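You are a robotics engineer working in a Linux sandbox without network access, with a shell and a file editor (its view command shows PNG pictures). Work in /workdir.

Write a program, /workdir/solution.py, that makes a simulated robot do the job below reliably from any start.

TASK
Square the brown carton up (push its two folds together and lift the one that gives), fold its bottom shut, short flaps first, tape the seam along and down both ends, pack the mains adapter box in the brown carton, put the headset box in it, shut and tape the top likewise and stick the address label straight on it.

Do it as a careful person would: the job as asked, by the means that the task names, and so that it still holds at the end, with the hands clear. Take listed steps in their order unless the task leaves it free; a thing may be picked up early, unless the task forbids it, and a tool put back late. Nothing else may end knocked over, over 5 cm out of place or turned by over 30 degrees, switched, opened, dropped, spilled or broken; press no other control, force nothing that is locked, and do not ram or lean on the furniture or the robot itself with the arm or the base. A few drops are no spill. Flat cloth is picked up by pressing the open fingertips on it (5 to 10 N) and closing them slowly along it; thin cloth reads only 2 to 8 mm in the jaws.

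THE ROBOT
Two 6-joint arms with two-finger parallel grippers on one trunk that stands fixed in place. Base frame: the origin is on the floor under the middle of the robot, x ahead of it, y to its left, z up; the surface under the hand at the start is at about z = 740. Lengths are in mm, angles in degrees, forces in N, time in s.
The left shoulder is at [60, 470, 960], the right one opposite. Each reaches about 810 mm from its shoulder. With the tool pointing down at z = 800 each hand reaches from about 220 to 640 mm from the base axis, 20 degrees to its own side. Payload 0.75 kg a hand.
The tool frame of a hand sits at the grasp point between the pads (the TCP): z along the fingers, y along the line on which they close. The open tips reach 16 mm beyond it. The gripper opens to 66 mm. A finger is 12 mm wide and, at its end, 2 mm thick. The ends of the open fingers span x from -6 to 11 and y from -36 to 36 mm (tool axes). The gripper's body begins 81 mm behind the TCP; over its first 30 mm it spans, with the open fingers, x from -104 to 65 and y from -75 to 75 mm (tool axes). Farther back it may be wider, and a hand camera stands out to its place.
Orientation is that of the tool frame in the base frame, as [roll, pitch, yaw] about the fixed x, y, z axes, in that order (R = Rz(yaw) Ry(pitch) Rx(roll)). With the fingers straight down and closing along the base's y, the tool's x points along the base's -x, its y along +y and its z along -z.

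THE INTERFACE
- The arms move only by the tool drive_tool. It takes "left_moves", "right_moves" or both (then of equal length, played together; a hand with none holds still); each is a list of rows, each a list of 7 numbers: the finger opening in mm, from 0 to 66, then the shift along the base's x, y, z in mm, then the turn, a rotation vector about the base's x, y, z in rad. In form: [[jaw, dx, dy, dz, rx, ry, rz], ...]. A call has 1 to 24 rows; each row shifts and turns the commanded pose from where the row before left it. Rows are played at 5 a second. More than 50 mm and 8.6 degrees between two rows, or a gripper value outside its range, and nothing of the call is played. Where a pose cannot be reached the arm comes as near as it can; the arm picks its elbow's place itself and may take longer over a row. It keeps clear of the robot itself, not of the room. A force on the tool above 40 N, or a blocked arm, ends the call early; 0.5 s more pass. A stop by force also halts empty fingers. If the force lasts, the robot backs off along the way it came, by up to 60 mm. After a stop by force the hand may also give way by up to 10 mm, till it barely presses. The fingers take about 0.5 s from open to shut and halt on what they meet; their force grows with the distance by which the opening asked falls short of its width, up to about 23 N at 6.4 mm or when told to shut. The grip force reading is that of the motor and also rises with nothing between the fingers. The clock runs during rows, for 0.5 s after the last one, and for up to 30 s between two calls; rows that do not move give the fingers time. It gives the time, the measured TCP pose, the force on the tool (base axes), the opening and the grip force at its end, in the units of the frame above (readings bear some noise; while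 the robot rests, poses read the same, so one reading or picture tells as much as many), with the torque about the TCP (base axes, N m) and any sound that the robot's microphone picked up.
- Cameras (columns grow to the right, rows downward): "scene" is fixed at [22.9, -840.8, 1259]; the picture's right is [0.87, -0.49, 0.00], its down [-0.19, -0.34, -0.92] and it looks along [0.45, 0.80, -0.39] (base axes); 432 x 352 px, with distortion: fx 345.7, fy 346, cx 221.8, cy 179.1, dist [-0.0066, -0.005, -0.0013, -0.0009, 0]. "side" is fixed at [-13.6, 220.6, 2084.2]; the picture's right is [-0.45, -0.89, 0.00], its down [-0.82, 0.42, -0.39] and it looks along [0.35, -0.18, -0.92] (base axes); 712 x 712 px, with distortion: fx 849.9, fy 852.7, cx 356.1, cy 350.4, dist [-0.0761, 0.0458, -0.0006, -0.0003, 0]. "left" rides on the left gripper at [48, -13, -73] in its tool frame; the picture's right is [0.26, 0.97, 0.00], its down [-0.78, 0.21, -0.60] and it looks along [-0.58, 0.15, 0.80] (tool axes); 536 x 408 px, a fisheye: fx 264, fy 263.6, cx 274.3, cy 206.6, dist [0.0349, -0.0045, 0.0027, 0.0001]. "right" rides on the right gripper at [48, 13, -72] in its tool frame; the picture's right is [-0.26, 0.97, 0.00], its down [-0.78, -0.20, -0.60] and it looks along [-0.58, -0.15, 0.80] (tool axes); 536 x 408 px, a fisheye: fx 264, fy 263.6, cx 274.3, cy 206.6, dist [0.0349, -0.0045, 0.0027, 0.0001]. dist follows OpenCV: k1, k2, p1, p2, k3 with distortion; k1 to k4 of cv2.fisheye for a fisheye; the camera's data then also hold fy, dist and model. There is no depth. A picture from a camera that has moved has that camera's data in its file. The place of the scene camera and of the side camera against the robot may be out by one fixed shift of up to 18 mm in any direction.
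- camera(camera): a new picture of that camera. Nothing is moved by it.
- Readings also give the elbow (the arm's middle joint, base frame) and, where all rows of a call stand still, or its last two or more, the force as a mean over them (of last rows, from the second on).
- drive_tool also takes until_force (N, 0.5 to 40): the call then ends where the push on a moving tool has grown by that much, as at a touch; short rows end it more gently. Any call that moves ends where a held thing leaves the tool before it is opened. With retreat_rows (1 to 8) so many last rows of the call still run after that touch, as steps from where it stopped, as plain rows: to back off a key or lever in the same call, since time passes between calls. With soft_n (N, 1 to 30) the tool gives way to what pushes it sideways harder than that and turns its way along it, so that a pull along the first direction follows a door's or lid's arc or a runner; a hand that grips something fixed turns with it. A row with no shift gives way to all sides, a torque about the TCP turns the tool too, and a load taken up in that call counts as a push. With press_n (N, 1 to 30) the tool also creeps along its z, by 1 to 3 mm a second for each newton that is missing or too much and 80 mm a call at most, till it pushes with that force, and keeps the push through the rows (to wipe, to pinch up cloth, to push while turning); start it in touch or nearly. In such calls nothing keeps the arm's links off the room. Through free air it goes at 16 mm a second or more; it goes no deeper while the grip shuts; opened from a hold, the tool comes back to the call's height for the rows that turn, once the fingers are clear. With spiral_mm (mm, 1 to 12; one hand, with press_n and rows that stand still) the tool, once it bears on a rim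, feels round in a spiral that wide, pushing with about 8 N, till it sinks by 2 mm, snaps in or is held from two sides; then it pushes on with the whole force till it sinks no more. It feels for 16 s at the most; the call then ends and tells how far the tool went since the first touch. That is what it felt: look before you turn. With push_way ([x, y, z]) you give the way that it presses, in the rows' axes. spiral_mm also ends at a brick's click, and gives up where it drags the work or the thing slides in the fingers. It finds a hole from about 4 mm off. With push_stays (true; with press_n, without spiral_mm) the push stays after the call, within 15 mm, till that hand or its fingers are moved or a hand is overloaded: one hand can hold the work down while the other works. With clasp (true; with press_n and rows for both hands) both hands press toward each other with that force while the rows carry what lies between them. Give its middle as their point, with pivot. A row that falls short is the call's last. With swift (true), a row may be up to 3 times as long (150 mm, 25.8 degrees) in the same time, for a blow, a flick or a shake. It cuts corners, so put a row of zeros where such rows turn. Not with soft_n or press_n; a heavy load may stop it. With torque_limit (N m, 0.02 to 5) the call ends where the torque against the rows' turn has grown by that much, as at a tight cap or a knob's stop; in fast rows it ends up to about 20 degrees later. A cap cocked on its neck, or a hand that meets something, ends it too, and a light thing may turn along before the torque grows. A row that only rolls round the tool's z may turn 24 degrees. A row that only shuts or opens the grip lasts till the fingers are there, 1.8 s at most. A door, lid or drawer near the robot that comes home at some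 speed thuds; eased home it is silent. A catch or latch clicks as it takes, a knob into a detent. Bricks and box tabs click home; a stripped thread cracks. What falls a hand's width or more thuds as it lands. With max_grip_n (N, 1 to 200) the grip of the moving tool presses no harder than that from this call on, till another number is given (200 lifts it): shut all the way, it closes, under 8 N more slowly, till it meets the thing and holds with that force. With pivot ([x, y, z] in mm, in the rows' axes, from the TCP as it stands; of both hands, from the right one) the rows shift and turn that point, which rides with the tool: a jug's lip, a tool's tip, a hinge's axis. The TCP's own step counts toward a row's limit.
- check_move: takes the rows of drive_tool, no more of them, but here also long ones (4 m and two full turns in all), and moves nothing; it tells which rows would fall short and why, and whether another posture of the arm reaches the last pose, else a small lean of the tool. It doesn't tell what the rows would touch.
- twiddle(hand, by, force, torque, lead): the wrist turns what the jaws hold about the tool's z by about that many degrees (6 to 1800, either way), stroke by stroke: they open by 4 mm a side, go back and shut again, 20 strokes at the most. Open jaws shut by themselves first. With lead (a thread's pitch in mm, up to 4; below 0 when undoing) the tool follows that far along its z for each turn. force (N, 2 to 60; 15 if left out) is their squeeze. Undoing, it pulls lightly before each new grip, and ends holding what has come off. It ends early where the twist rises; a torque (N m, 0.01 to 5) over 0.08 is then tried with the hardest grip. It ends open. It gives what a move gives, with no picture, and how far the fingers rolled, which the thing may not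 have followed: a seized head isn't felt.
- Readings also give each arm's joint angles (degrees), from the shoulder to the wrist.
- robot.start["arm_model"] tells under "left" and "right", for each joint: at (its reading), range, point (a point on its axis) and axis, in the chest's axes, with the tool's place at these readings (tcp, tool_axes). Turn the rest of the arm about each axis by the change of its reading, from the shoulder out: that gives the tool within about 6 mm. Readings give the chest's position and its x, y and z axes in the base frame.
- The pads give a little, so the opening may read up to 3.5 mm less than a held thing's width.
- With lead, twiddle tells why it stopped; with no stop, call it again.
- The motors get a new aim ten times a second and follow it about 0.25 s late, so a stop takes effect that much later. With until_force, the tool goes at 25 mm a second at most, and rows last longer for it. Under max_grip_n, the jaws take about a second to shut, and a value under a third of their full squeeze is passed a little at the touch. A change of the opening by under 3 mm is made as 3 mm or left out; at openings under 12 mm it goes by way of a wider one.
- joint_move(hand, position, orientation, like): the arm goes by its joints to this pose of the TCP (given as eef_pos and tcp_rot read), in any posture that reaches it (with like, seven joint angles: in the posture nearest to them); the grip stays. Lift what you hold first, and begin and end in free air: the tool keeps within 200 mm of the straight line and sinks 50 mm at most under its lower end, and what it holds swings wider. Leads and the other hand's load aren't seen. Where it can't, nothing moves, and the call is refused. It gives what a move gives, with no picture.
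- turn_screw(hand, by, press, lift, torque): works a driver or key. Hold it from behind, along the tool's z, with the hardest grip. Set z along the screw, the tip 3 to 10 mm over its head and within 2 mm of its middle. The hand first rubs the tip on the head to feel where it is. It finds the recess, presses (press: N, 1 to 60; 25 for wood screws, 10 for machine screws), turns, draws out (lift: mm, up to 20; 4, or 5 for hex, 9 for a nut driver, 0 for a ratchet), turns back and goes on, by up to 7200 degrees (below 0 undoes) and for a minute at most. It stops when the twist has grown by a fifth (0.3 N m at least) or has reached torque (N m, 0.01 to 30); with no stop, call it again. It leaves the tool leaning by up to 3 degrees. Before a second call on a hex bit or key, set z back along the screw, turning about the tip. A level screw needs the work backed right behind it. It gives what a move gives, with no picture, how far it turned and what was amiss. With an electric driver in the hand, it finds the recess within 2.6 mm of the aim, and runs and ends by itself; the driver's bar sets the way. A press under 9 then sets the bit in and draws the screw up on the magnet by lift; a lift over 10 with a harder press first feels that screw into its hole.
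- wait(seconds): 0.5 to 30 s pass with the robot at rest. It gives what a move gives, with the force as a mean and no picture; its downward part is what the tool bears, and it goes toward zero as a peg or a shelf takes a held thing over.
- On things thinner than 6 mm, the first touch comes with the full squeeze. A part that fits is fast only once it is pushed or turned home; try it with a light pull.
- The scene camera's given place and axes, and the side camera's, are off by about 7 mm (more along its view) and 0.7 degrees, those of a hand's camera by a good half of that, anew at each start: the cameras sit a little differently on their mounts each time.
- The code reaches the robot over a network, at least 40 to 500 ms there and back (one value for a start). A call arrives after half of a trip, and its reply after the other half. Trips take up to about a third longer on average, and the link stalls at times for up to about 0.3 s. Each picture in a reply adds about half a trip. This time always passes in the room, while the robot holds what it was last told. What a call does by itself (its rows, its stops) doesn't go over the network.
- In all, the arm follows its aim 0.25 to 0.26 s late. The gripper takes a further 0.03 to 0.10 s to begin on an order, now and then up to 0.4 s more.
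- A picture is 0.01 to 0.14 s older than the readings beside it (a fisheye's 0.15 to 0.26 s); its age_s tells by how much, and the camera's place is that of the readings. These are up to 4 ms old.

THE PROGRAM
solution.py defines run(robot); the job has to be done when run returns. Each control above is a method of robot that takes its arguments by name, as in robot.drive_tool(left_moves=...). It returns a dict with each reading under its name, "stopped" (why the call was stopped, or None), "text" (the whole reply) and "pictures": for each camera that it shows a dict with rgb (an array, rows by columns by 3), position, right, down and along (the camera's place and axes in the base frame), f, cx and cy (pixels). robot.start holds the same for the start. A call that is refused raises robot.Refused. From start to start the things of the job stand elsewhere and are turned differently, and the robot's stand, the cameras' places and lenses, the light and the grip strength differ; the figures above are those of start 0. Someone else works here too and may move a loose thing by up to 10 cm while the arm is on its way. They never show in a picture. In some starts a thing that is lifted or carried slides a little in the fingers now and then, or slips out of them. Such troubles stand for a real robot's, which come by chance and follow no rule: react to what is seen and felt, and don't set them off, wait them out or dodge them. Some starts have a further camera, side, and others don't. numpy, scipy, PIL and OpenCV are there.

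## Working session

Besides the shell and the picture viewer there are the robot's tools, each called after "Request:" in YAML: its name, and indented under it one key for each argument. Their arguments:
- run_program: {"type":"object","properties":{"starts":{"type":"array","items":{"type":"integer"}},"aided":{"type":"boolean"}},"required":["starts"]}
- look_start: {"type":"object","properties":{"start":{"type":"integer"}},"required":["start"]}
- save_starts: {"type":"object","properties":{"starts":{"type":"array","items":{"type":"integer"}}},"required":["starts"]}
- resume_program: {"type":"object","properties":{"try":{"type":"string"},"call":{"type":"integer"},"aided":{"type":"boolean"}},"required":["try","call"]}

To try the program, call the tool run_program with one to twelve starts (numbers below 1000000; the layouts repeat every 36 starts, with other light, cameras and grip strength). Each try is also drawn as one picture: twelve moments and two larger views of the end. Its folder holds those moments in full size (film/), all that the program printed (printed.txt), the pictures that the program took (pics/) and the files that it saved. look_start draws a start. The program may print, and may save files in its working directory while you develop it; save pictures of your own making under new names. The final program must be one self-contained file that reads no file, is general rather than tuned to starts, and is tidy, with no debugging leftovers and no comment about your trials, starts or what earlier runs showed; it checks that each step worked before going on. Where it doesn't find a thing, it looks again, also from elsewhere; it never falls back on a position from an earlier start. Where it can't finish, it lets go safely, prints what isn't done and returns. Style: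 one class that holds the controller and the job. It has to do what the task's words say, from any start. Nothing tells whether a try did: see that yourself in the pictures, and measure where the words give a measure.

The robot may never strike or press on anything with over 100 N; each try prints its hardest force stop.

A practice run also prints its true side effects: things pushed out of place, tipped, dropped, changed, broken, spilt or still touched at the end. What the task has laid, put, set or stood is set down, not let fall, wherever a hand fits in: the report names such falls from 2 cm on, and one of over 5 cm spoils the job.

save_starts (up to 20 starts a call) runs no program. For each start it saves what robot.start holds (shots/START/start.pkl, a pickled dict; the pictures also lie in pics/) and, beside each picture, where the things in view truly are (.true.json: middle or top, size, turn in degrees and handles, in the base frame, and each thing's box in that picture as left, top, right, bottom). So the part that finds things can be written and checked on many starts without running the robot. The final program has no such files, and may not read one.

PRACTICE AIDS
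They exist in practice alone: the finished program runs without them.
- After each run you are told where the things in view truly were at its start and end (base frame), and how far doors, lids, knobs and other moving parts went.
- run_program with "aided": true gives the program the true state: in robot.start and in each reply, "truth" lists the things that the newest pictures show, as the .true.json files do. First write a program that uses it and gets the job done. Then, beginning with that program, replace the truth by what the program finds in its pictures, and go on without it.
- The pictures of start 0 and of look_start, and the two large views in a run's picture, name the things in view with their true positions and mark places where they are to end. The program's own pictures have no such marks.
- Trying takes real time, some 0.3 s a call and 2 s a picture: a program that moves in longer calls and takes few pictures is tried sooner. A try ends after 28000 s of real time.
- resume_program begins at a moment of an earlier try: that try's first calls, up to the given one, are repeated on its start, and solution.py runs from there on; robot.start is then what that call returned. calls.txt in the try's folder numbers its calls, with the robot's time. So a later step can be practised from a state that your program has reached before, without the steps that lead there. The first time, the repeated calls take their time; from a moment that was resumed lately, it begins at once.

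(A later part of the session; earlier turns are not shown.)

```bash
cd /workdir; sed -n 800,1180p src/main.py
```

```text
                return last is not None and norm(place[:2] - last[:2]) < 12 and abs(wrap(place[2] - last[2], 180)) < 8
        raise RuntimeError(f"the {name} is not to be seen")

    def close_in(self, name, hand, hover):
        """Bring a hand to hover() until a look from there finds the thing where it was thought to be."""
        for _ in range(4):
            self.swing(**{hand: hover()})
            if self.look_for(name, hand):
                return
        raise RuntimeError(f"the {name} does not stay in one place")

    # ---------------------------------------------------------------- erecting the carton

    def drag_motion(self, to):
        """Slide the flat carton under the fingertips of the nearer hand."""
        start, end = self.at(0, 0, 10), vec(*to, TABLE + 10)
        hand = HANDS[int(start[1] + end[1] < 0)]
        outward = unit((start - SHOULDER[hand]) * vec(1, 1, 0))
        axes, pull = frame(lean(outward, 15), -outward), 4 * unit(end - start)
        self.swing(**{hand: self.pose(start + 90 * Z, axes, 66)})
        self.move(**{hand: [self.pose(start + 15 * Z, axes, 66), self.pose(start, axes, 66, -7 * Z)]}, step=15)
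        self.move(**{hand: [self.pose(start, axes, 66, pull - 7 * Z), self.pose(end, axes, 66, pull - 7 * Z),
                            self.pose(end, axes, 66), self.pose(end + 15 * Z, axes, 66)]}, step=12)
        self.move(**{hand: self.shifted(hand, 90 * Z)})
        self.assume(np.r_[to, self.carton[2:]], None)

    def push_folds(self, height=2.5, force=13):
        """Push the folds together and lift the right one till the walls part, then open them wide.
        Only a push that runs between the two layers parts them, so it is made with the fingertips'
        corners: the left ones on the table, the right ones at a height above it."""
        floor = dict.fromkeys(HANDS, 0)

        def at_fold(hand, skew, push, out=0, up=0):
            toward = -SIDE[hand] * self.along
            if hand == "left":
                point, tilt, jaw, down = self.at(-186 - out, 0, 3 + up * (up > 9)), 22 + skew / 20, 0, push / 5
            else:
                point, tilt, jaw, down = self.at(35 + 151 * cos(skew) + out, 0, 3.6 + 148 * sin(skew) + up), 22, 66, 0
            return self.pose(point + floor[hand] * Z, frame(lean(toward, tilt), toward), jaw, push * toward - down * Z, CORNER)

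        def span():
            return norm(self.fingertip("left") - self.fingertip("right"))

        self.swing(*(at_fold(hand, 0, 0, 14, 110) for hand in HANDS))
        self.glance()
        self.both(at_fold, [(0, 0, 11, 14)], step=25)
        floor = dict.fromkeys(HANDS, -3.5)
        self.both(at_fold, [(0, 0, 9)] * 2, step=4)
        if self.trial is None:
            floor = {hand: self.fingertip(hand)[2] - TABLE - 2.2 for hand in HANDS}
            self.expect(max(floor.values()) < 7, "a hand cannot get down to the table")
        self.both(at_fold, [(0, 0, 8, height), (0, 0, -1, height), (0, 5, -1, height), (0, 9, -1, height)], step=3)
        flat = span()
        self.both(at_fold, [(6, 10), (9, force), (9, force), (28, 11)], step=6)
        parted = self.trial or span() < flat - 6
        if parted:
            self.both(at_fold, [(36, 8), (45, 7, 0, -3), (60, 6, 0, -5), (75, 5, 0, -6), (65, 3, 0, -5), (50, 1),
                                (40, 0, 4), (28, 0, 16, 15)], step=10)
        else:
            self.both(at_fold, [(2, 7), (2, 0, 2), (2, 0, 14, 15)], step=10)
        self.both(at_fold, [(20, 0, 30, 130)])
        if parted:
            self.assume(np.r_[self.at(-8, 0, 0)[:2], self.carton[2], 26], None)

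    def stand_motion(self, grasp, to=None):
        """Pinch the raised fold, roll the carton in the air and stand it with its bottom flaps up."""
        slope, inward = grasp
        skew, hold = self.carton[3], frame(vec(cos(inward), -sin(inward), 0), Y)
        hinge, fold = self.at(-110 - 75 * cos(skew), 0, 0), self.at(110 + 71 * cos(skew), 0, 146 * sin(skew) + 3)

        def lying(angle):
            toward = -cos(angle) * self.along - sin(angle) * Z
            return np.array([toward, -self.across, cross(self.across, toward)]).T

        def raised(angle):
            return hinge - 370 * lying(angle)[:, 0]

        def grip(point, axes, jaw, back=0):
            return self.pose(point + axes @ vec(14, 15, 0), axes @ hold, jaw, part=back * Z)

        self.swing(right=grip(fold + 70 * Z, lying(slope), 66, 70))
        self.move(right=[grip(fold, lying(slope), 66, 50), grip(fold, lying(slope), 66)], step=18)
        self.move(right=[grip(fold + 10 * Z, lying(slope - 2), 30), grip(raised(17) - 8 * self.along, lying(24), 0)]
                  + [grip(raised(20), lying(20), 0)] * 3, step=10)
        self.expect(self.trial or self.gap("right") > 3, "the raised fold is not between the fingers")
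        self.held["right"] = CARTON
        lifted, standing = lying(5), np.array([Y, Z, X]).T
        halfway = Rotation.from_rotvec(rotvec(standing @ lifted.T) / 2).as_matrix() @ lifted
        self.move(right=grip(raised(20) + 80 * Z, lifted, 0), step=20)
        if to is None:
            return
        foot = vec(to[0], to[1] - 185, SLEEVE - 50.5)
        self.move(right=[grip(foot + 110 * Z, halfway, 0), grip(foot + 60 * Z, standing, 0)], step=20)
        self.move(right=[grip(foot - 3 * Z, standing, jaw) for jaw in (0, 0, 12, 20, 30, 45, 66)], step=8)
        self.held["right"] = None
        self.assume(np.r_[to[:2], -97, 17], SLEEVE)
        self.move(right=[grip(foot, standing, 66, 60), grip(foot + 130 * Z, standing, 66, 80)], step=20)

    def square_motion(self, to):
        """Take the standing sleeve by its short flaps and shear it past square, so that it stays open."""
        def pinch(hand, middle, yaw, skew, jaw, up=0, out=0):
            side, short = SIDE[hand], heading(yaw + skew)
            point = vec(*middle, SLEEVE + 43) + side * (
                110 * heading(yaw) - (55 if hand == "left" else 42) * short + out * cross(short, Z))
            return self.pose(point, frame(lean(short, 30 * (hand == "left")), -short), jaw, part=TIP + up * Z)

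        self.swing(*(pinch(hand, self.carton[:2], *self.carton[2:4], 44, 90, 8) for hand in HANDS))
        self.glance(skew=5)
        now, place = (self.carton[:2], *self.carton[2:4]), to[:2]
        self.both(pinch, [(*now, 44, 45, 8)])
        self.both(pinch, [(*now, 44, 0, 8), (*now, 20, 0, 2)] + [(*now, 0)] * 3, step=10)
        self.expect(self.trial or min(map(self.gap, HANDS)) > 0.8, "a short flap is not between the fingers")
        stages = [((now[0] + place) / 2, -90, 50), (place, -90, 90), (place + (0, 15), -95, 140), (place, -80, 100),
                  (place, to[2] - 4, 72)]
        self.both(pinch, [(*stage, 0) for stage in stages], turn=5)
        self.both(pinch, [(*stages[-1], 40)] * 2 + [(*stages[-1], 40, 70)])
        for middle, yaw, skew in stages:
            self.assume(np.r_[middle, yaw, skew], SLEEVE)

    # ---------------------------------------------------------------- flaps

    def fold_short_flaps(self, to):
        """Pinch both short flaps, bring the carton square to its place, and push them in past level."""
        def on_flap(hand, carton, fold, jaw, tilt=0, radius=46, up=0, centred=False):
            side, short = SIDE[hand], heading(carton[2] + carton[3])
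            inward = -side * cross(short, Z)
            if centred:
                fold = self.carton[6 - side]
            point = (vec(*carton[:2], self.top + up) + side * (110 * heading(carton[2]) + 8 * short)
                     + (radius * sin(fold) - 2 * cos(fold)) * inward + (radius * cos(fold) + 2 * sin(fold)) * Z)
            axes = frame(lean(inward, tilt), -short)
            return self.pose(point, axes, jaw, part=TIP - side * Y * (2 if centred else max(jaw, 4) / 2))

        self.swing(*(on_flap(hand, self.carton, 0, 56, 0, 46, 70, True) for hand in HANDS))
        self.glance()
        now, square = self.carton, np.r_[to, 94 if self.top == SLEEVE else 90]
        self.both(on_flap, [(now, 0, jaw, 0, 46, 0, True) for jaw in (56, 20, 0, 0, 0)], step=15)
        self.expect(self.trial or min(map(self.gap, HANDS)) > 0.8, "a short flap is not between the fingers")
        self.both(on_flap, [(square, 0, 0)], step=15, turn=4)
        self.both(on_flap, [(square, *stage) for stage in (
            (6, 0, -3), (14, 0, -3), (22, 8, 0), (30, 16, 4), (38, 24, 10), (46, 34, 16, 48), (55, 44, 22, 50),
            (65, 50, 28, 52), (80, 50, 34, 54), (95, 50, 34, 54), (110, 50, 34, 54))], step=8)
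        self.both(on_flap, [(square, 80, 50, 34, 54), (square, 55, 50, 30, 56), (square, 25, 50, 20, 100)], step=15)
        self.assume(np.r_[to[:2], to[2] + 3, 88, now[4], 56, now[6], 56], self.top)

    def on_long_flap(self, side, fold, jaw, roll, down=0, back=0, centred=False):
        """The left hand at the left end of the far (side 1) or near (side -1) long flap."""
        inward = -side * self.across
        point = self.at(-84, side * 75, 3) + (55 * sin(fold) - 2 * cos(fold)) * inward + (55 * cos(fold) + 2 * sin(fold)) * Z
        axes = rot(cross(Z, inward), roll) @ frame(lean(self.along, 42 if self.top == SLEEVE else 28), -self.along)
        return self.pose(point, axes, jaw, -down * Z, TIP + side * Y * (2 if centred else max(jaw, 4) / 2) + back * Z)

    def fold_long_flaps(self):
        """The right hand keeps the short flaps down, then the far flap, while the left folds the long ones.
        The left hand ends astride the seam and holds them all shut."""
        def over_short_flaps(z, jaw, a, back=0):
            axes = rot(Z, -4) @ rot(self.along, 16) @ frame(lean(-self.along, 28), -self.across)
            return self.pose(self.at(-a, 4, z), axes, jaw, part=TIP + Y * (jaw / 2 + 1) + back * Z)

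        def over_far_flap(z, force=0):
            return self.pose(self.at(25, 42, z), frame(lean(-self.along, 35), self.along), 0, -force * Z)

        def push(side, *stages, step=8):
            self.move([self.on_long_flap(side, *stage) for stage in stages], step=step)

        def pinch(side, jaw, back=0):
            fold = self.carton[5 + side]
            return self.on_long_flap(side, fold, jaw, max(fold, 0), 0, back, True)

        def take(side):
            self.swing(pinch(side, 36, 70))
            self.glance(["left"], long=4)
            self.move([pinch(side, 36, 50)] + [pinch(side, jaw) for jaw in (36, 0, 0, 0)], step=15)
            self.expect(self.trial or self.gap("left") > 0.8, "a long flap is not between the fingers")
            return [(fold, 0, fold, down) for fold, down in ((14, 1), (28, 2.5), (42, 4.5)) if fold > min(self.carton[5 + side], 41)]

        home = (52, 0, 50, 5), (62, 0, 54, 5), (68, 18, 38, 5), (75, 32, 20, 5.5), (84, 36, 6, 7), (92, 36, 0, 9)
        near, far = self.carton[4:8:2]
        if max(near, far) < 25:
            first = take(1)
            self.swing(right=over_short_flaps(110, 64, 52))
            self.move(right=over_short_flaps(45, 64, 60))
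            self.move(right=[over_short_flaps(z, 64, a) for z, a in ((25, 56), (8, 50), (-8, 44), (-20, 32))], step=8)
            push(1, *first)
            self.move(right=[over_short_flaps(0, 50, 42, 10), over_short_flaps(5, 50, 42, 90)], step=15)
            self.move(right=over_short_flaps(30, 50, -60, 120))
            push(1, *home)
        elif far < 42:
            push(1, *take(1), *home)
        self.swing(right=over_far_flap(110))
        self.move(right=over_far_flap(45))
        self.move(right=[over_far_flap(4), over_far_flap(2, 12)], step=8)
        self.assume(np.r_[self.carton[:5], 90, 90, 90], self.top)
        if far < 42:
            push(1, (85, 36, 0), (60, 36, 0, 0, 80), step=25)
        if near < 42:
            push(-1, *take(-1), *home, (72, 40, 0, 2))
            self.move(self.astride_seam(-48, 22, 2, 46), step=10)
        else:
            self.swing(self.astride_seam(-75, 110))
            self.move([self.astride_seam(-48, 60), self.astride_seam(-48, 30)], step=15)
        self.move([self.astride_seam(-46, 4, 8, 56), self.astride_seam(-50, 0, 18, 56)], step=8)
        self.assume(np.r_[self.carton[:3], np.full(5, 90)], self.top)
        self.move(right=self.shifted("right", 30 * Z))
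        self.move(right=self.shifted("right", 60 * self.along - 60 * self.across + 20 * Z))

    def astride_seam(self, a, z, force=0, jaw=66, b=0):
        return self.pose(self.at(a, b, z), frame(lean(self.along, 45), -self.along), jaw, -force * Z)

    # ---------------------------------------------------------------- tape

    @staticmethod
    def gun_grip(pitch, u=-40, depth=0):
        """The TCP in the gun's frame, and the tool's axes in it."""
        return vec(u, -16.5, -depth), frame(vec(sin(pitch), 0, -cos(pitch)), X)

    def at_gun(self, twist, jaw, up=0, tip=0, tilt=0):
        """The right hand on the handle of the gun, which is tipped up about its nose."""
        place = self.things[GUN]
        point, axes = self.gun_grip(8, -38, 5)
        gun, nose = rot(Z, place[2]), placed(NOSE, place, GUN_Z)
        point = nose + rot(gun[:, 1], tip) @ gun @ (point - NOSE) + up * Z
        return self.pose(point, rot(gun[:, 1], -tilt) @ rot(Z, twist) @ gun @ axes, jaw, part=NOUGHT)

    def gun_twist(self):
        def motion(twist):
            self.swing(right=self.at_gun(twist, 50, 130))
            self.move(right=[self.at_gun(twist, 0), self.at_gun(twist, 0, 0, 36, 9), self.at_gun(twist, 0, 130, 36, 9)])

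        return self.choose(range(-16, 17, 4), motion, lambda twist: abs(twist) / 6, ignore=[GUN])[0]

    def take_gun(self):
        """Grip the handle lightly and tip the gun up till its tail lies against the hand, then grip hard."""
        home = self.things[GUN]
        self.close_in(GUN, "right", lambda: self.at_gun(self.gun_twist(), 66, 130))
        twist = self.gun_twist()
        self.move(right=self.at_gun(twist, 50, 40))
        self.move(right=self.at_gun(twist, 50), step=10)
        self.move(right=[self.at_gun(twist, 0)] * 7, max_grip_n=18)
        self.expect(12 < self.gap("right") < 30, "the gun's handle is not between the fingers")
        self.move(right=[self.at_gun(twist, 0, 0, 0.8 * arc, arc ** 2 / 225) for arc in range(5, 46, 5)], step=8)
        self.move(right=[self.at_gun(twist, 0, 0, 36, 9)] * 4, max_grip_n=200)
        self.grip, self.held["right"] = self.gun_grip(51), GUN
        self.move(right=self.shifted("right", 30 * Z), step=8)
        self.move(right=self.shifted("right", 100 * Z))
        if norm(home[:2] - self.things[GUN][:2]) < 30:
            self.things[GUN] = home

    def measure_grip(self):
        """See how the gun really lies in the fingers."""
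        def grip(values):
            point, axes = self.gun_grip(*values[:3])
            return point, rot(X, values[3]) @ rot(Z, values[4]) @ axes

        def shape(values):
            point, axes = grip(values)
            return [("blue", (part - point) @ axes) for part in GUN_PARTS]

        values, agree, share = self.fit(self.snap("right"), shape, vec(49, -46, 8, 0, 0), vec(6, 10, 5, 1, 0.7),
                                        (50, 36, 24, 14, 8, 5, 4), lambda view, _: self.mount["right"], 0.2)
        self.expect(agree > 15 and share > 0.35, "the gun does not lie in the hand as it should")
        self.grip = grip(values)

    def put_gun_back(self):
        twist = self.gun_twist()
        self.swing(right=self.at_gun(twist, 0, 110, 45))
        self.move(right=self.at_gun(twist, 0, 10, 45), step=15)
        self.move(right=[self.at_gun(twist, 0, 0, tip) for tip in range(40, -1, -5)], step=8)
        self.grip = self.held["right"] = None
        self.move(right=[self.at_gun(twist, jaw) for jaw in (0, 50, 50, 50)])
        self.move(right=self.at_gun(twist, 50, 160))

    def roller(self, a, z, pitch, forward=0, down=0, b=6):
        """The gun's roller at a point of the seam, pressing along it and down, the gun pitched over it."""
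        nose = cos(pitch) * self.along - sin(pitch) * Z
        gun = np.array([nose, cross(nose, self.across), -self.across]).T
        arm, force = gun @ (ROLLER - self.grip[0]), forward * self.along - down * Z
        axes = rot(self.across, cross(arm, force) @ self.across / 250) @ gun @ self.grip[1]
        return self.pose(self.at(a, b, z), axes, 0, force, axes.T @ arm)

    def tape_motion(self):
        """Roll up the right end, along the seam and down the left end, feeling for each, and tear the tape off."""
        miss = np.zeros(2)

        def roll(*stages, step):
            self.move(right=[self.roller(a + miss[0], z + miss[1], *rest) for a, z, *rest in stages], step=step)

        def feel(axis, *stages):
            for repeat in range(3):
                roll(*(stages[-1:] * 2 if repeat else stages), step=8)
                lag = self.lag("right") @ (self.along, Z)[axis]
                miss[axis] -= np.clip(lag, -10, 10)
                if abs(lag) < 5:
                    return
            raise RuntimeError("the roller does not meet the carton")

        def beside_seam(z, force=0):
            axes = frame(lean(rot(Z, -58) @ self.along, 48), -Z) @ rot(Z, 295)
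            return self.pose(self.at(-30, 53, z), axes, 0, -force * Z)

        low, pitch = (-80, 30) if self.top == SLEEVE else (-74, 33)
        roll((150, -58, 112), step=30)
        feel(0, (125, -58, 112), (125, -58, 112, -10))
        roll((124, -2, 112, -10), (124, 12, 110, -3), (124, 30, 105), (103, 30, 100), step=6)
        feel(1, (103, 16, 98), (103, 15, 98, 0, 10))
        feel(1, (50, 15, 85, 0, 10))
        self.move([self.astride_seam(-50, 3, 0, 56), self.astride_seam(-60, 20), self.astride_seam(-70, 60, b=30)])
        self.swing(beside_seam(50))
        self.move([beside_seam(3), beside_seam(3, 15)], step=10)
        miss[0] = min(miss[0], 0)
        feel(1, (-30, 15, 68, 0, 10), (-85, 15, 47, 0, 10, 8))
        roll((-106, 15, 40, 0, 10, 9), (-110, 15, 35, 0, 3, 9), (-138, 16, 30, 0, 0, 9), (-138, -8, 30, 0, 0, 9), step=6)
        feel(0, (-125, -8, 30, 0, 0, 9), (-125, -8, 30, 10, 0, 9))
        roll((-124, low, pitch, 10, 0, 9), step=6)
        roll((-130, low, pitch + 1), (-150, -60, 45), (-170, -20, 60), (-185, 40, 75), step=12)
        self.move([beside_seam(3), beside_seam(28)])
        self.move(self.shifted("left", vec(60, 120, 55)))
        roll((-100, 110, 85), step=30)

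    # ---------------------------------------------------------------- turning over and packing

    def carry_motion(self, to):
        """Take the carton by its end walls between the fingers' edges and set it down at a place."""
        def clasp(hand, place, z, out, force=0):
            inward = -SIDE[hand] * heading(place[2])
            point = vec(*place[:2], self.top - 18 + z) - (113.5 + out) * inward
            return self.pose(point, frame(lean(inward, 20), -inward), 66, force * inward, -8 * X)

        self.swing(*(clasp(hand, self.carton, 90, 25) for hand in HANDS))
        self.glance()
        now = self.carton
        self.both(clasp, [(now, 0, 20)])
        self.both(clasp, [(now, 0, 0), (now, 0, 0, 5)], step=8)
        self.both(clasp, [(now, 8, 0, 5), (to, 8, 0, 5), (to, -2, 0, 5), (to, 0, 0), (to, 0, 20)], step=20, turn=4)
        self.both(clasp, [(to, 90, 30)])
        self.assume(np.r_[to[:3], now[3:]], self.top)

    def flip_motion(self):
        """Clasp the end walls between shut fingertips and roll the carton over onto its taped bottom."""
        def clasp(hand, z, roll, out, force=0, pitch=14):
            inward, up = -SIDE[hand] * self.along, rot(self.along, -roll) @ Z
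            pitch *= cos(roll)
            point = vec(*self.carton[:2], z) - (113.5 + out) * inward
            return self.pose(point, frame(cos(pitch) * inward - sin(pitch) * up, cross(self.along, up)), 0, force * inward)

        self.swing(*(clasp(hand, 940, 0, 40, 0, 30) for hand in HANDS))
        self.both(clasp, [(831, 0, 20)])
        self.both(clasp, [(831, 0, 0), (831, 0, 0, 8)], step=8)
        self.held = dict.fromkeys(HANDS, CARTON)
        self.both(clasp, [(861, 0, 0, 8, 10), (930, 0, 0, 8, 0)], step=12)
        self.both(clasp, [(930, roll, 0, 8, 0) for roll in range(15, 181, 15)])
        self.both(clasp, [(858, 180, 0, 8, 10)], step=20)
        self.both(clasp, [(825, 180, 0, 8)], step=8)
        self.held = dict.fromkeys(HANDS)
        self.both(clasp, [(828, 180, 0), (828, 180, 20), (948, 180, 50, 0, 30)])
        self.assume(np.r_[self.carton[:3], 90], UPRIGHT)

    def splay_motion(self):
        """Bend both long flaps outward to make room for a hand between them."""
        def pinch(hand, fold, jaw, back=0, force=0):
            side = SIDE[hand]
            outward, toward = side * self.across, -side * self.along
            point = self.at(side * 15, side * 77, 3) + 50 * (cos(fold) * Z + sin(fold) * outward)
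            axes = rot(cross(Z, outward), 0.7 * fold) @ frame(lean(toward, 30), -toward)
            return self.pose(point, axes, jaw, force * (cos(fold) * outward - sin(fold) * Z), TIP + back * Z)

        self.swing(*(pinch(hand, 0, 40, 80) for hand in HANDS))
        self.glance()
        self.both(pinch, [(0, 40), (0, 0), (0, 0), (0, 0)], step=15)
        self.both(pinch, [(15, 0, 0, 4), (30, 0, 0, 6), (42, 0, 0, 6), (30, 0, 0, 3), (16, 0), (16, 30), (16, 30)], step=8)
        self.both(pinch, [(16, 30, 80)])
        self.assume(np.r_[self.carton[:4], -15, 0, -15, 0], UPRIGHT)

    def at_box(self, name, place, z, jaw, more=0):
        """The left hand across a box whose foot is at height z; the adapter is held by its near end."""
        behind, tilt = (25, 15) if name == ADAPTER else (-26, 0)
        ahead = heading(place[2])
        point = vec(*place[:2], z + BOXES[name][1][2] - 2) - behind * ahead
        return self.pose(point, frame(lean(ahead, tilt + more), -ahead), jaw, part=NOUGHT)

    def box_place(self, name):
```

```bash
cd /workdir; sed -n 1180,1530p src/main.py; cat tools/dbg.py tools/mock.py tools/edlib.py tools/lg.sh
```

```text
    def box_place(self, name):
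        """A box's place, with the one of its two headings by which the hand takes it more easily."""
        def motion(place):
            self.swing(self.at_box(name, place, TABLE + 110, 66))
            self.move([self.at_box(name, place, TABLE, 66), self.at_box(name, place, TABLE + 150, 0)])

        places = [np.r_[self.things[name][:2], wrap(self.things[name][2] + turn)] for turn in (0, 180)]
        return self.choose(places, motion, lambda place: abs(wrap(place[2] + 40)) / 60, ignore=[name], with_carton=True)[0]

    def take_box(self, name):
        self.close_in(name, "left", lambda: self.at_box(name, self.box_place(name), TABLE + 100, 66))
        place = self.box_place(name)
        self.move(self.at_box(name, place, TABLE + 30, 66))
        self.move([self.at_box(name, place, TABLE, jaw) for jaw in (66, 0, 0, 0)], step=10)
        self.expect(45 < self.gap("left") < 58, f"the {name} is not between the fingers")
        self.held["left"] = name
        self.move(self.at_box(name, place, TABLE + 170, 0))

    def park_motion(self, name, place):
        self.swing(self.at_box(name, place, TABLE + 130, 0))
        self.move(self.at_box(name, place, TABLE + 20, 0))
        self.move([self.at_box(name, place, TABLE, jaw) for jaw in (0, 66, 66)], step=8)
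        self.held["left"] = None
        self.move(self.at_box(name, place, TABLE + 130, 66))

    def pack_motion(self, name):
        """Lower a held box between the flaps and set it down in its half of the carton."""
        def inside(a, z, jaw, more=0):
            return self.at_box(name, np.r_[self.at(a, 0, 0)[:2], self.carton[2]], TABLE + 7 + z, jaw, more)

        entry, end = (24, 48) if name == ADAPTER else (-48, -56)
        self.swing(inside(entry - 15, 205, 0, 15))
        self.move([inside(entry, 140, 0, 4), inside(entry, 45, 0)], step=15)
        self.move([inside(end, 45, 0), inside(end, 1, 0), inside(end, 1, 66), inside(end, 1, 66)], step=8)
        self.held["left"] = None
        self.move([inside(end, 40, 66), inside(entry, 140, 66, 4), inside(entry - 15, 190, 66, 15)], step=15)

    # ---------------------------------------------------------------- label

    @staticmethod
    def on_label(point, yaw, pitch, twist, jaw):
        """The left hand's flat pinch on the end of a label that points along yaw."""
        axes = frame(cos(pitch) * heading(yaw) - sin(pitch) * Z, heading(yaw - 90))
        return Packer.pose(point, axes @ rot(Y, twist), jaw)

    def at_feeder(self, twist, back, up, jaw):
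        place = self.things[LABEL]
        yaw = wrap(place[2], 180)
        return self.on_label(vec(*place[:2], LABEL_Z + up) - (39 + back) * heading(yaw), yaw, 15, twist, jaw)

    def pull_label(self, twist):
        self.swing(self.at_feeder(twist, 70, 60, 30))
        self.move(self.at_feeder(twist, 45, 4, 24))
        self.move([self.at_feeder(twist, 0, 0, jaw) for jaw in (24, 0, 0, 0, 0)], step=8)
        self.held["left"] = LABEL
        self.move(self.at_feeder(twist, 30, 10, 0), step=6)
        self.move(self.at_feeder(twist, 40, 100, 0), step=10)

    def lay_label(self, twist):
        """Touch the label's free end down, lower the rest onto the carton and press it on."""
        def held(rise, pitch, jaw=0, up=0, back=0):
            point = self.at(57 - 96 * cos(rise) - back, -30, 5 + 96 * sin(rise) + up)
            return self.on_label(point, self.carton[2], pitch, twist, jaw)

        def finger(a, z, force=0, jaw=0):
            return self.pose(self.at(a, -30, z), frame(lean(-self.along, 25), self.along), jaw, -force * Z)

        self.swing(held(25, 10, 0, 60), finger(150, 120))
        self.move(held(25, 10, 0, 8), step=10)
        self.move([held(25, 10), held(18, 12), held(10, 17), held(3, 23)], step=6)
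        self.move(right=finger(10, 40))
        self.move(right=[finger(10, 5), finger(10, 5, 8)], step=8)
        self.move([held(3, 23, 5, 2)] * 3 + [held(3, 23, 5, 2, 35)], step=6)
        self.held["left"] = None
        self.move(held(3, 23, 5, 60, 70))
        self.move(right=[finger(10, 5), finger(10, 22)], step=10)
        for a in (45, 15, -15, -45):
            self.move(right=[finger(a, 22, 0, 50), finger(a, 5, 0, 50), finger(a, 5, 10, 50), finger(a, 5, 0, 50),
                             finger(a, 22, 0, 50)], step=12)
        self.move(right=finger(40, 110))

    # ---------------------------------------------------------------- where to do what

    def settle_on(self, name, options, motion, best, scale, ignore):
        self.plan[name], room = self.choose(options, motion, lambda option: norm((option - best) / scale), ignore=ignore)
        return room

    def places(self, ys, *yaws):
        return grid(max(self.edge + 115, 340) + np.arange(0, 130, 15), ys, *yaws)

    def plan_opening(self, ignore=()):
        """Choose how far to slide the flat carton before opening it, and how to take it up then."""
        def motion(option):
            if option[:2].any():
                self.drag_motion(self.carton[:2] + option[:2])
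            self.push_folds()
            self.stand_motion(option[2:])

        options = [option for option in grid(range(-120, 121, 40), range(-160, 281, 40), (30, 42), (20, 5, 35))
                   if self.carton[0] + option[0] > self.edge + 90 or not option[:2].any()]
        return self.settle_on("opening", options, motion, vec(0, 0, 30, 20), vec(12, 12, 8, 10), ignore)

    def plan_standing(self, shift, ignore=()):
        def motion(place):
            self.assume(np.r_[self.carton[:2] + shift, self.carton[2], 26], None)
            self.stand_motion(self.plan["opening"][2:], place)
            self.square_motion(self.plan["bottom"])

        return self.settle_on("standing", self.places(range(-180, 31, 30)), motion, self.plan["bottom"][:2] + (15, 30), 40, ignore)

    def make_plan(self):
        """Choose where each part of the job is done. Gives the room that it all takes."""
        def closing(place):
            self.fold_short_flaps(place)
            self.fold_long_flaps()
            self.grip = self.gun_grip(49, -46, 8)
            self.swing(right=self.roller(200, 20, 85))
            self.tape_motion()
            self.grip = None

        def bottom(place):
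            self.assume(np.r_[place[:2], place[2] - 4, 74], SLEEVE)
            closing(place)

        def packing(place):
            self.assume(np.r_[self.plan["bottom"], np.full(5, 90)], SLEEVE)
            self.carry_motion(place)
            self.flip_motion()
            self.splay_motion()
            for name in BOXES:
                self.pack_motion(name)

        def top(place):
            self.assume(np.r_[self.plan["packing"], 90, -15, 0, -15, 0], UPRIGHT)
            closing(place)
            self.lay_label(0)

        closings = self.places(range(-220, 31, 25), range(-52, -35, 4))
        packings = self.places(range(-160, 81, 30), range(-106, -57, 8))
        return np.vstack([self.settle_on("bottom", closings, bottom, vec(370, -95, -48), vec(25, 25, 3), BOXES),
                          self.settle_on("packing", packings, packing, vec(370, -40, -82), vec(30, 40, 8), BOXES),
                          self.settle_on("top", closings, top, vec(370, -95, -48), vec(25, 25, 3), BOXES),
                          self.plan_opening(BOXES), self.plan_standing(self.plan["opening"][:2], BOXES)])

    # ---------------------------------------------------------------- the job

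    def park(self, name, room):
        """Put a box on a bare part of the table that the job does not need."""
        low = room[room[:, 2] < TABLE + 60, :2]
        spots = [spot for spot in self.free[(self.free % 30 == 0).all(1) & (self.free[:, 1] > -100)]
                 if np.hypot(*(low - spot).T).min() > 75
                 and all(gap > 75 for other, gap in self.clearances(vec(*spot, TABLE)[None]).items() if other != name)]
        held = self.box_place(name)
        place = self.choose([np.r_[spot, yaw] for spot in spots for yaw in (-90, -45, 0, 45)],
                            lambda place: self.park_motion(name, place),
                            lambda place: norm((place - vec(380, 300, held[2])) / 60), ignore=[name])[0]
        if self.held["left"] != name:
            self.take_box(name)
        self.things[name] = place
        self.park_motion(name, place)

    def clear_the_way(self):
        for name, hand in ((ADAPTER, "left"), (HEADSET, "left"), (LABEL, "left"), (GUN, "right")):
            if name not in self.things:
                self.look_for(name, hand)
        room = self.make_plan()
        for name in sorted(BOXES, key=lambda name: name != self.held["left"]):
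            if self.clearances(room)[name] < 12 or self.held["left"] == name:
                self.park(name, room)

    def open_carton(self):
        self.look_at_carton(skew=8, long=0.1, short=0.1)
        for height, force in ((2.5, 13), (1, 17), (4, 20)):
            if self.carton[3] > 14:
                return
            for _ in range(3):
                self.plan_opening()
                if not self.plan["opening"][:2].any():
                    break
                self.drag_motion(self.carton[:2] + self.plan["opening"][:2])
                self.look_at_carton(long=0.1, short=0.1)
            self.push_folds(height, force)
            self.look_at_carton(skew=10, long=1, short=1)
        self.expect(self.carton[3] > 14, "the walls have not parted")

    def stand_carton(self):
        if self.top is None:
            self.plan_standing(np.zeros(2))
            self.swing(self.rest_pose("left"))
            self.stand_motion(self.plan["opening"][2:], self.plan["standing"])
        self.look_at_carton(skew=8)

    def square_carton(self):
        self.square_motion(self.plan["bottom"])
        self.look_at_carton(skew=10)
        self.expect(self.carton[3] > 60, "the carton does not stay open")

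    def shut_short_flaps(self, place):
        self.fold_short_flaps(place)
        self.look_at_carton(skew=5, long=4, short=12)
        self.expect(min(self.carton[5::2]) > 40, "a short flap does not stay in")

    def tape_tint(self, views, points):
        """How much more orange the carton is at each of some points than to both sides of it."""
        tints = []
        for view in views:
            orange = cv2.blur(view["hue"][0] - view["hue"][1], (3, 3))
            card = np.where(self.colour(view, "card") > 0.5, orange, np.nan).astype(np.float32)
            pixels = np.array([self.project(points + b * self.across, self.eye(view)) for b in (0, 45, -45)])
            seen = cv2.remap(card, pixels.astype(np.float32), None, cv2.INTER_NEAREST, borderValue=np.nan)
            tints.append(seen[0] - np.fmin(seen[1], seen[2]))
        return np.fmax.reduce(tints)

    def inspect_tape(self):
        """Look at both ends. Gives the tape's tint along the seam and down the left and right end."""
        self.swing(*(self.viewpoint(hand, self.at(80 * SIDE[hand], 0, -15), self.carton[2] + turn, 50, 330)
                     for hand, turn in zip(HANDS, (0, 150))))
        views = self.snap(*HANDS)
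        carton, agree, share = self.fit_carton(views, long=6, short=0.1)
        self.expect(agree > 80 and share > 0.7, "the taped carton does not look as it should")
        self.assume(carton, self.top)
        seam = self.tape_tint(views, np.array([self.at(a, 0, 5) for a in range(-100, 101, 10)]))
        return [seam] + [self.tape_tint([view], np.array([self.at(side * 113.5, 0, -z) for z in range(5, 86, 5)]))
                         for view, side in zip(views, (-1, 1))]

    def shut_and_tape(self):
        self.fold_long_flaps()
        self.look_at_carton(["right"], long=8, short=0.1)
        self.expect(min(self.carton[4::2]) > 72, "a long flap is not down")
        self.take_gun()
        self.swing(right=self.roller(200, 20, 85))
        self.measure_grip()
        self.tape_motion()
        self.put_gun_back()
        seam, *ends = self.inspect_tape()
        self.expect(min(self.carton[4::2]) > 72 and (seam > 0.2).sum() >= 19, "the tape does not cover the seam")
        self.expect(all((end[:8] > 0.2).sum() >= 7 for end in ends), "the tape does not run down both ends")

    def turn_over(self):
        if self.top == SLEEVE:
            self.carry_motion(self.plan["packing"])
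            self.look_at_carton(short=0.1)
            self.flip_motion()
        self.look_at_carton()

    def open_mouth(self):
        self.splay_motion()
        self.look_at_carton(long=10)

    def is_packed(self, name):
        self.swing(self.viewpoint("left", self.at(0, 0, -60), self.carton[2], 10, 330))
        middles = self.blobs(self.snap("left"), BOXES[name][0], TABLE + 40, 1000, 12000)
        return any((np.abs((middle - self.carton[:2]) @ rot(Z, self.carton[2])[:2, :2]) < (100, 65)).all() for middle in middles)

    def pack(self, name):
        self.swing(right=self.rest_pose("right"))
        if self.held["left"] != name:
            if self.is_packed(name):
                return
            self.take_box(name)
        self.pack_motion(name)
        self.expect(self.is_packed(name), f"the {name} is not in the carton")
        del self.things[name]
        self.look_at_carton(long=5)

    def label_twist(self):
        def motion(twist):
            self.pull_label(twist)
            self.lay_label(twist)

        return self.choose(range(-30, 31, 10), motion, lambda twist: abs(twist) / 5, ignore=[LABEL])[0]

    def stick_label(self):
        self.swing(right=self.rest_pose("right"))
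        if self.held["left"] != LABEL:
            self.close_in(LABEL, "left", lambda: self.at_feeder(self.label_twist(), 70, 60, 66))
            self.pull_label(self.label_twist())
            self.snap("left")
        self.lay_label(self.label_twist())
        views = self.look_at_carton(long=1, short=0.1)
        place = self.find(LABEL, views, np.r_[self.at(0, -30, 0)[:2], self.carton[2]], TABLE + UPRIGHT + 5 - LABEL_Z)
        self.expect(place is not None, "the label is not on the carton")

    def withdraw(self):
        """After trouble: set the carton down, let go of all but a part or the gun, and lift the hands clear."""
        bearers = [hand for hand in HANDS if self.held[hand] == CARTON]
        for _ in range(16):
            if not bearers or any(self.lag(hand)[2] < -8 or self.fingertip(hand)[2] < TABLE + 25 for hand in bearers):
                break
            self.move(**{hand: (self.goal[hand][0] - 12 * Z, *self.goal[hand][1:]) for hand in bearers})
        routes = {}
        for hand in HANDS:
            if self.held[hand] == CARTON or (self.held[hand] != LABEL and self.gap(hand) < 10):
                self.held[hand] = None
            jaw, back = 0 if self.held[hand] else min(66, self.gap(hand) + 25), -35 * self.tool(hand)[1][:, 2]
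            rise = max(0, 1000 - self.fingertip(hand)[2] - back[2]) * Z
            routes[hand] = [self.shifted(hand, shift, jaw) for shift in (NOUGHT, NOUGHT, back, back + rise)]
        self.move(**routes, step=15)
        if self.held["right"] == GUN:
            self.put_gun_back()
        self.grip = None

    def recover(self):
        self.withdraw()
        if self.plan and not self.held["left"]:
            self.look_at_carton(skew=10, long=15, short=15 if max(self.carton[4::2]) < 25 else 0.1)

    def finish(self):
        if self.held["left"] in BOXES:
            self.park(self.held["left"], np.vstack([part for _, part in self.carton_shape(self.carton)]))
        self.swing(*map(self.rest_pose, HANDS))

    def attempt(self, name, step):
        try:
            step()
            return True
        except (RuntimeError, self.robot.Refused) as trouble:
            print(f"Could not {name}: {trouble}.")
            return False

    def steps(self):
        return [("look over the table", self.survey),
                ("make room", self.clear_the_way),
                ("open the carton", self.open_carton),
                ("stand it up", self.stand_carton),
                ("square it", self.square_carton),
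                ("fold the short bottom flaps", lambda: self.shut_short_flaps(self.plan["bottom"])),
                ("shut and tape the bottom", self.shut_and_tape),
                ("turn the carton over", self.turn_over),
                ("spread its top flaps", self.open_mouth),
                (f"pack the {ADAPTER}", lambda: self.pack(ADAPTER)),
                (f"pack the {HEADSET}", lambda: self.pack(HEADSET)),
                ("fold the short top flaps", lambda: self.shut_short_flaps(self.plan["top"])),
                ("shut and tape the top", self.shut_and_tape),
                ("stick the label on", self.stick_label)]

    def run(self):
        """Do the steps in order; a step that fails is tried again after a new look."""
        steps, failures = self.steps(), 0
        while steps and failures < 4:
            if self.attempt(*steps[0]):
                steps, failures = steps[1:], 0
            else:
                failures += 1
                self.attempt("recover", self.recover)
        self.attempt("withdraw the hands", self.finish)
        print("Not done: " + "; ".join(name for name, _ in steps) + "." if steps else "The job is done.")


def run(robot):
    Packer(robot).run()
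"""dev subclass: logs pictures+truth, checkpoints, watchdog"""
import sys,os,pickle,time,glob,threading,traceback; sys.path.insert(0,'/workdir/src')
import main; from main import *
np.set_printoptions(precision=1,suppress=True,linewidth=200)
def watchdog(limit):
    def end(): print('WATCHDOG'); sys.stdout.flush(); os._exit(3)
    t=threading.Timer(limit,end); t.daemon=True; t.start()
class Spy:
    def __init__(s,robot,owner): s._r=robot; s._o=owner; s.start=robot.start; s.Refused=robot.Refused
    def __getattr__(s,n):
        def call(**k):
            r=getattr(s._r,n)(**k); s._o.calls+=1
            for t in r.get('truth') or []: s._o.T[t['name'].replace('brown carton ','').replace('brown ','')]=dict(t,t=r.get('time_s',s._o.reading['time_s']))
            return r
        return call
class Dbg(Packer):
    def __init__(s,robot,limit=900,load=None):
        watchdog(limit); s.T={}; s.calls=0; s.n=0; s.log=open('log.txt','w',buffering=1)
        if load is None: pickle.dump(robot.start,open('start.pkl','wb')); super().__init__(Spy(robot,s))
        else: s.restore(robot,load)
    def restore(s,robot,load):
        s.__dict__.update(pickle.load(open(glob.glob('/workdir/runs/%s/ck_%s.pkl'%load)[0],'rb'))); s.robot=Spy(robot,s); s.reading=robot.start
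    def ck(s,name):
        pickle.dump({k:v for k,v in s.__dict__.items() if k not in('robot','reading','log','trace','pics')},open('ck_%s.pkl'%name,'wb')); s.say('ck',name,'call',s.calls)
    def say(s,*a): print('%4.0f'%s.reading['time_s'],*a,file=s.log)
    def develop(s,hand,rgb,read):
        v=super().develop(hand,rgb,read); s.n+=1; v['n']=s.n
        pickle.dump(dict(hand=hand,rgb=cv2.imencode('.png',np.ascontiguousarray(rgb))[1],read=read,T=dict(s.T),t=s.reading['time_s'],by=[f.name for f in traceback.extract_stack() if f.filename.endswith('main.py')],
            state={k:getattr(s,k) for k in('offset','mount','tint','top','carton','things','grip')}),open('v%03d.pkl'%s.n,'wb'))
        return v
    # ---- truth logging
    G=(np.eye(2),np.zeros(2),0.)
    def mine(s,p): R,t,dy=s.G; return np.r_[R@vec(*p[:2])+t,p[2]+dy]
    def true_carton(s):
        T=s.T; c=(vec(*T['carton']['centre'])+vec(*T['back wall']['centre']))/2
        return s.mine(np.r_[c[:2],T['carton']['yaw']]),c[2]
    def flaps(s): return ' '.join('%s%.0f'%(''.join(w[0] for w in k.split()[:2]),v['now']) for k,v in sorted(s.T.items(),key=lambda kv:kv[0].split()[1:]+[kv[0]]) if 'now' in v and ('flap' in k or k=='left wall') and abs(v['now'])>2.5)
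    def shot(s,tag,cams=('scene',)):
        if s.trial is not None: return
        for c in cams:
            if c in s.robot.start["pictures"] or c!="side": cv2.imwrite('s%03d_%s_%s.jpg'%(s.calls,tag,c),s.robot.camera(camera=c)['pictures'][c]['rgb'][...,::-1])
        try: c,z=s.true_carton(); s.say(' .',tag,c,'z%.0f'%z,'tilt',s.T['carton']['tilt'],s.flaps(),s.heard[-60:]); s.heard=''
        except KeyError: s.say(' .',tag)
    def calibrate(s,views):
        super().calibrate(views)
        if 'back wall' in s.T:
            c=s.true_carton()[0]; dy=wrap(s.carton[2]-c[2],180); R=rot(Z,dy)[:2,:2]; s.G=(R,s.carton[:2]-R@c[:2],dy); s.say('calib',s.offset,'gauge',s.G[1],'%.1f'%dy)
    def look_at_carton(s,*a,**k):
        try: return super().look_at_carton(*a,**k)
        finally:
            try: c,z=s.true_carton(); e=s.carton[:3]-c; e[2]=wrap(e[2],180); s.say('look',s.carton.round(),'err',e,'z%.0f'%z,s.flaps(),'fit',s.lastfit)
            except KeyError: s.say('look',s.carton.round(),'fit',s.lastfit)
    def fit(s,*a,**k): r=super().fit(*a,**k); s.lastfit=(r[1],round(r[2],2)); return r
    def find(s,name,*a,**k):
        p=super().find(name,*a,**k); t=s.T.get('blue tape gun' if name==GUN else name)
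        e=None if p is None or t is None else p-s.mine(vec(*t['centre'][:2],t['yaw']+90*(name==LABEL)))
        if e is not None: e[2]=wrap(e[2],180)
        s.say('find',name,p,'err',e,s.lastfit); return p
    def inspect_tape(s):
        r=super().inspect_tape(); s.say('tape',*[''.join('?' if x!=x else str(int(np.clip(x*20+.5,0,9))) for x in a) for a in r],s.flaps(),s.lastfit); return r
    def make_plan(s): t=time.process_time(); r=super().make_plan(); s.say('plan',s.plan,'edge',s.edge,'cpu %.0f'%(time.process_time()-t)); return r
    def measure_grip(s):
        try: super().measure_grip()
        finally:
            p,R=s.grip; s.say('grip',p,'beta %.1f'%math.degrees(math.asin(R[0,2])),'y',R[:,1].round(2).tolist(),s.lastfit)
    trace=(); pics=('scene',)
    def play(s,paths,**k):
        try: super().play(paths,**k)
        finally:
            st=[f for f in traceback.extract_stack() if f.filename.endswith('main.py')]; w=[f for f in st if f.name in s.trace]
            if w:
                loc=lambda v:np.array([v@s.along,v@s.across,v[2]]).round().astype(int)
                def one(h):
                    p,R=s.tool(h); return '%s tip%s lag%s F%s g%.1f'%(h[0],loc(s.fingertip(h)-s.at(0,0,0)),loc(p+R@TIP-s.fingertip(h)),loc(vec(*s.reading[h+'_ft_force'])),s.gap(h))
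                s.say('  L%d'%w[-1].lineno,' | '.join(map(one,paths)))
                if s.pics: s.shot('L%d'%w[-1].lineno,s.pics)
    adopt=False
    def err(s,carton):
        try: e=carton[:3]-s.true_carton()[0]; e[2]=wrap(e[2],180); return e
        except KeyError: return None
    def glance(s,hands=HANDS,**k):
        if s.trial is not None: return
        was=s.carton; who=traceback.extract_stack()[-2].name
        try: super().glance(hands,**k); ok=''
        except RuntimeError:
            ok='REJECT'
            if s.adopt: raise
        finally: s.say('glance',who,s.lastcarton[0].round(),'err',s.err(s.lastcarton[0]),'was',s.err(was),s.lastcarton[1:],s.flaps())
        if not s.adopt and not(who=='take' and was[6]>80) and norm(was[:2]-s.carton[:2])<15: s.assume(was,s.top)
    def fit_carton(s,*a,**k): r=super().fit_carton(*a,**k); s.lastcarton=(r[0],r[1],round(r[2],2)); s.lastfit=s.lastcarton[1:]; return r
    def lag(s,hand):
        l=super().lag(hand)
        if s.trial is None: s.say('  lag',hand,vec(l@s.along,l@s.across,l[2]),'at',((s.goal[hand][0]-s.at(0,0,0))@rot(Z,s.carton[2])).round(),s.heard[-30:]); s.heard=''
        return l
    def is_packed(s,name): r=super().is_packed(name); t=s.T.get(name,{}); s.say('packed',name,r,((vec(*t['centre'])-s.at(0,0,0))@rot(Z,s.carton[2])).round() if t else '',t.get('yaw'),t.get('tilt')); return r
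    def plan_opening(s,*a): r=super().plan_opening(*a); s.say('opening',s.plan['opening'],{k[:5]:round(v) for k,v in s.clearances(r).items() if v<25}); return r
    def park_motion(s,n,p):
        if s.trial is None: s.say('park',n,p)
        super().park_motion(n,p)
    def attempt(s,name,step):
        try: step()
        except Exception as e:
            s.say('FAIL',name,repr(e),[(f.name,f.lineno) for f in traceback.extract_tb(e.__traceback__) if f.filename.endswith('main.py')],'call',s.calls); print('FAIL',name,repr(e)[:120]); s.shot('fail',('scene','side'))
            s.fails=getattr(s,'fails',0)+1
            if s.fails>=s.most or not isinstance(e,(RuntimeError,s.robot.Refused)): raise StopIteration
            return False
        names=[n for n,_ in Packer.steps(s)]
        if name in names: s.ck(str(names.index(name)))
        return True
    def steps(s): return super().steps()[s.span]
    def go(s,first=0,last=99,most=4):
        s.span=slice(first,last+1); s.most=most; s.fails=0
        try: s.run()
        except StopIteration: print('given up')
        import resource; s.say('end cpu %.0f'%time.process_time(),'MB',resource.getrusage(0).ru_maxrss//1000)
def hook(name):
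    def f(s,*a,**k):
        r=getattr(Packer,name)(s,*a,**k); s.shot(name); return r
    setattr(Dbg,name,f)
for name in'drag_motion push_folds stand_motion fold_long_flaps take_gun tape_motion take_box pull_label'.split(): hook(name)
"""offline rehearsal of the plan on the 36 layouts"""
import sys; sys.path.insert(0,'/workdir/tools')
from rep import *
LOUD=os.environ.get('LOUD'); LAY=pickle.load(open('/workdir/tools/layouts.pkl','rb'))
class M(Packer):
    loud=False
    def imagine(s,hand,w,like):
        if s.loud:
            q,sl=s.solve(hand,*w[:3],like); st=sl+max(0,6-s.margin(hand,q))+.7*max(0,11-abs(q[4])); r={n[:9]:round(r) for n,r in s.clearances(s.hand_points(hand,q,w[3])).items() if r<(3 if n=='stand' else 15) and n not in BOXES}
            if st>2 or r: print('   ',[(f.name,f.lineno) for f in traceback.extract_stack() if f.filename.endswith('main.py') and f.name not in('move','swing','both','push','roll')][-1],hand,q.round(),'slack',sl,r)
        super().imagine(hand,w,like)
    def choose(s,options,motion,dislike=lambda o:0,**k):
        o,p=super().choose(options,motion,dislike,**k); s.loud=LOUD; c=s.rehearse(lambda:motion(o),**k)[0]; s.loud=False
        s.out.append((motion.__name__,o,c,{n:round(r) for n,r in s.clearances(p).items() if r<15 and n not in BOXES})); return o,p
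def mock(n):
    st=pickle.load(open('/workdir/shots/%d/start.pkl'%n,'rb'))
    class R: start=st; Refused=RuntimeError
    s=M(R()); s.out=[]; L=LAY[n]; T={k.replace('brown ',''):v for k,v in L['T'].items()}; s.edge=L['edge']; s.things=true_things(T); f=true_flat(T); s.assume(np.r_[f,2],None)
    if GUN not in s.things: s.things[GUN]=vec(s.edge+185,f[1]-335,0)
    ys=np.arange(-800,560,10); s.backdrop=ys,np.where(abs(ys-f[1])<230,max(s.edge+390,540),1000.)
    return s
if __name__=='__main__':
    for n in map(int,sys.argv[1:]) if sys.argv[1:] else range(36):
        s=mock(n); t=time.process_time()
        try: room=s.make_plan()
        except RuntimeError as e: print(n,e); room=None
        print(n,'%.0fs'%(time.process_time()-t),' '.join('%s%s%s'%(a[:2],','.join('%.0f'%x for x in o),' !%.0f%s'%(c,d or '') if c>2.5 else '') for a,o,c,d in s.out),'park' ,[k[0] for k,r in s.clearances(room).items() if k in BOXES and r<12] if room is not None else '',flush=True)
p='/workdir/src/main.py'; s=open(p).read()
def rep(a,b,n=1):
    global s
    assert s.count(a)==n,(s.count(a),a); s=s.replace(a,b)
def between(a,b,new):
    global s
    i=s.index(a); j=s.index(b,i) if b else len(s); s=s[:i]+new+s[j:]
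def save(): open(p,'w').write(s); compile(s,p,'exec')
#!/bin/bash
# lg.sh RUN from_t to_t [exclude regex]
awk -v a=$2 -v b=$3 '$1>=a && $1<=b' /workdir/runs/$1/log.txt | grep -v -E " ck |calib|plan ${4:+|$4}" | sed "s/array//g; s/('attempt'[^)]*), //; s/RuntimeError//; s/\. / /g; s/\.\]/]/g; s/  */ /g; s/\[ /[/g; s/ \]/]/g; s/, ('move'.*)\]/]/; s/bb90 fb90 lb90 rb90/B/; s/mains adapter box/ADP/g; s/headset box/HDS/g; s/tilt 0//" | cut -c1-${W:-210}
```

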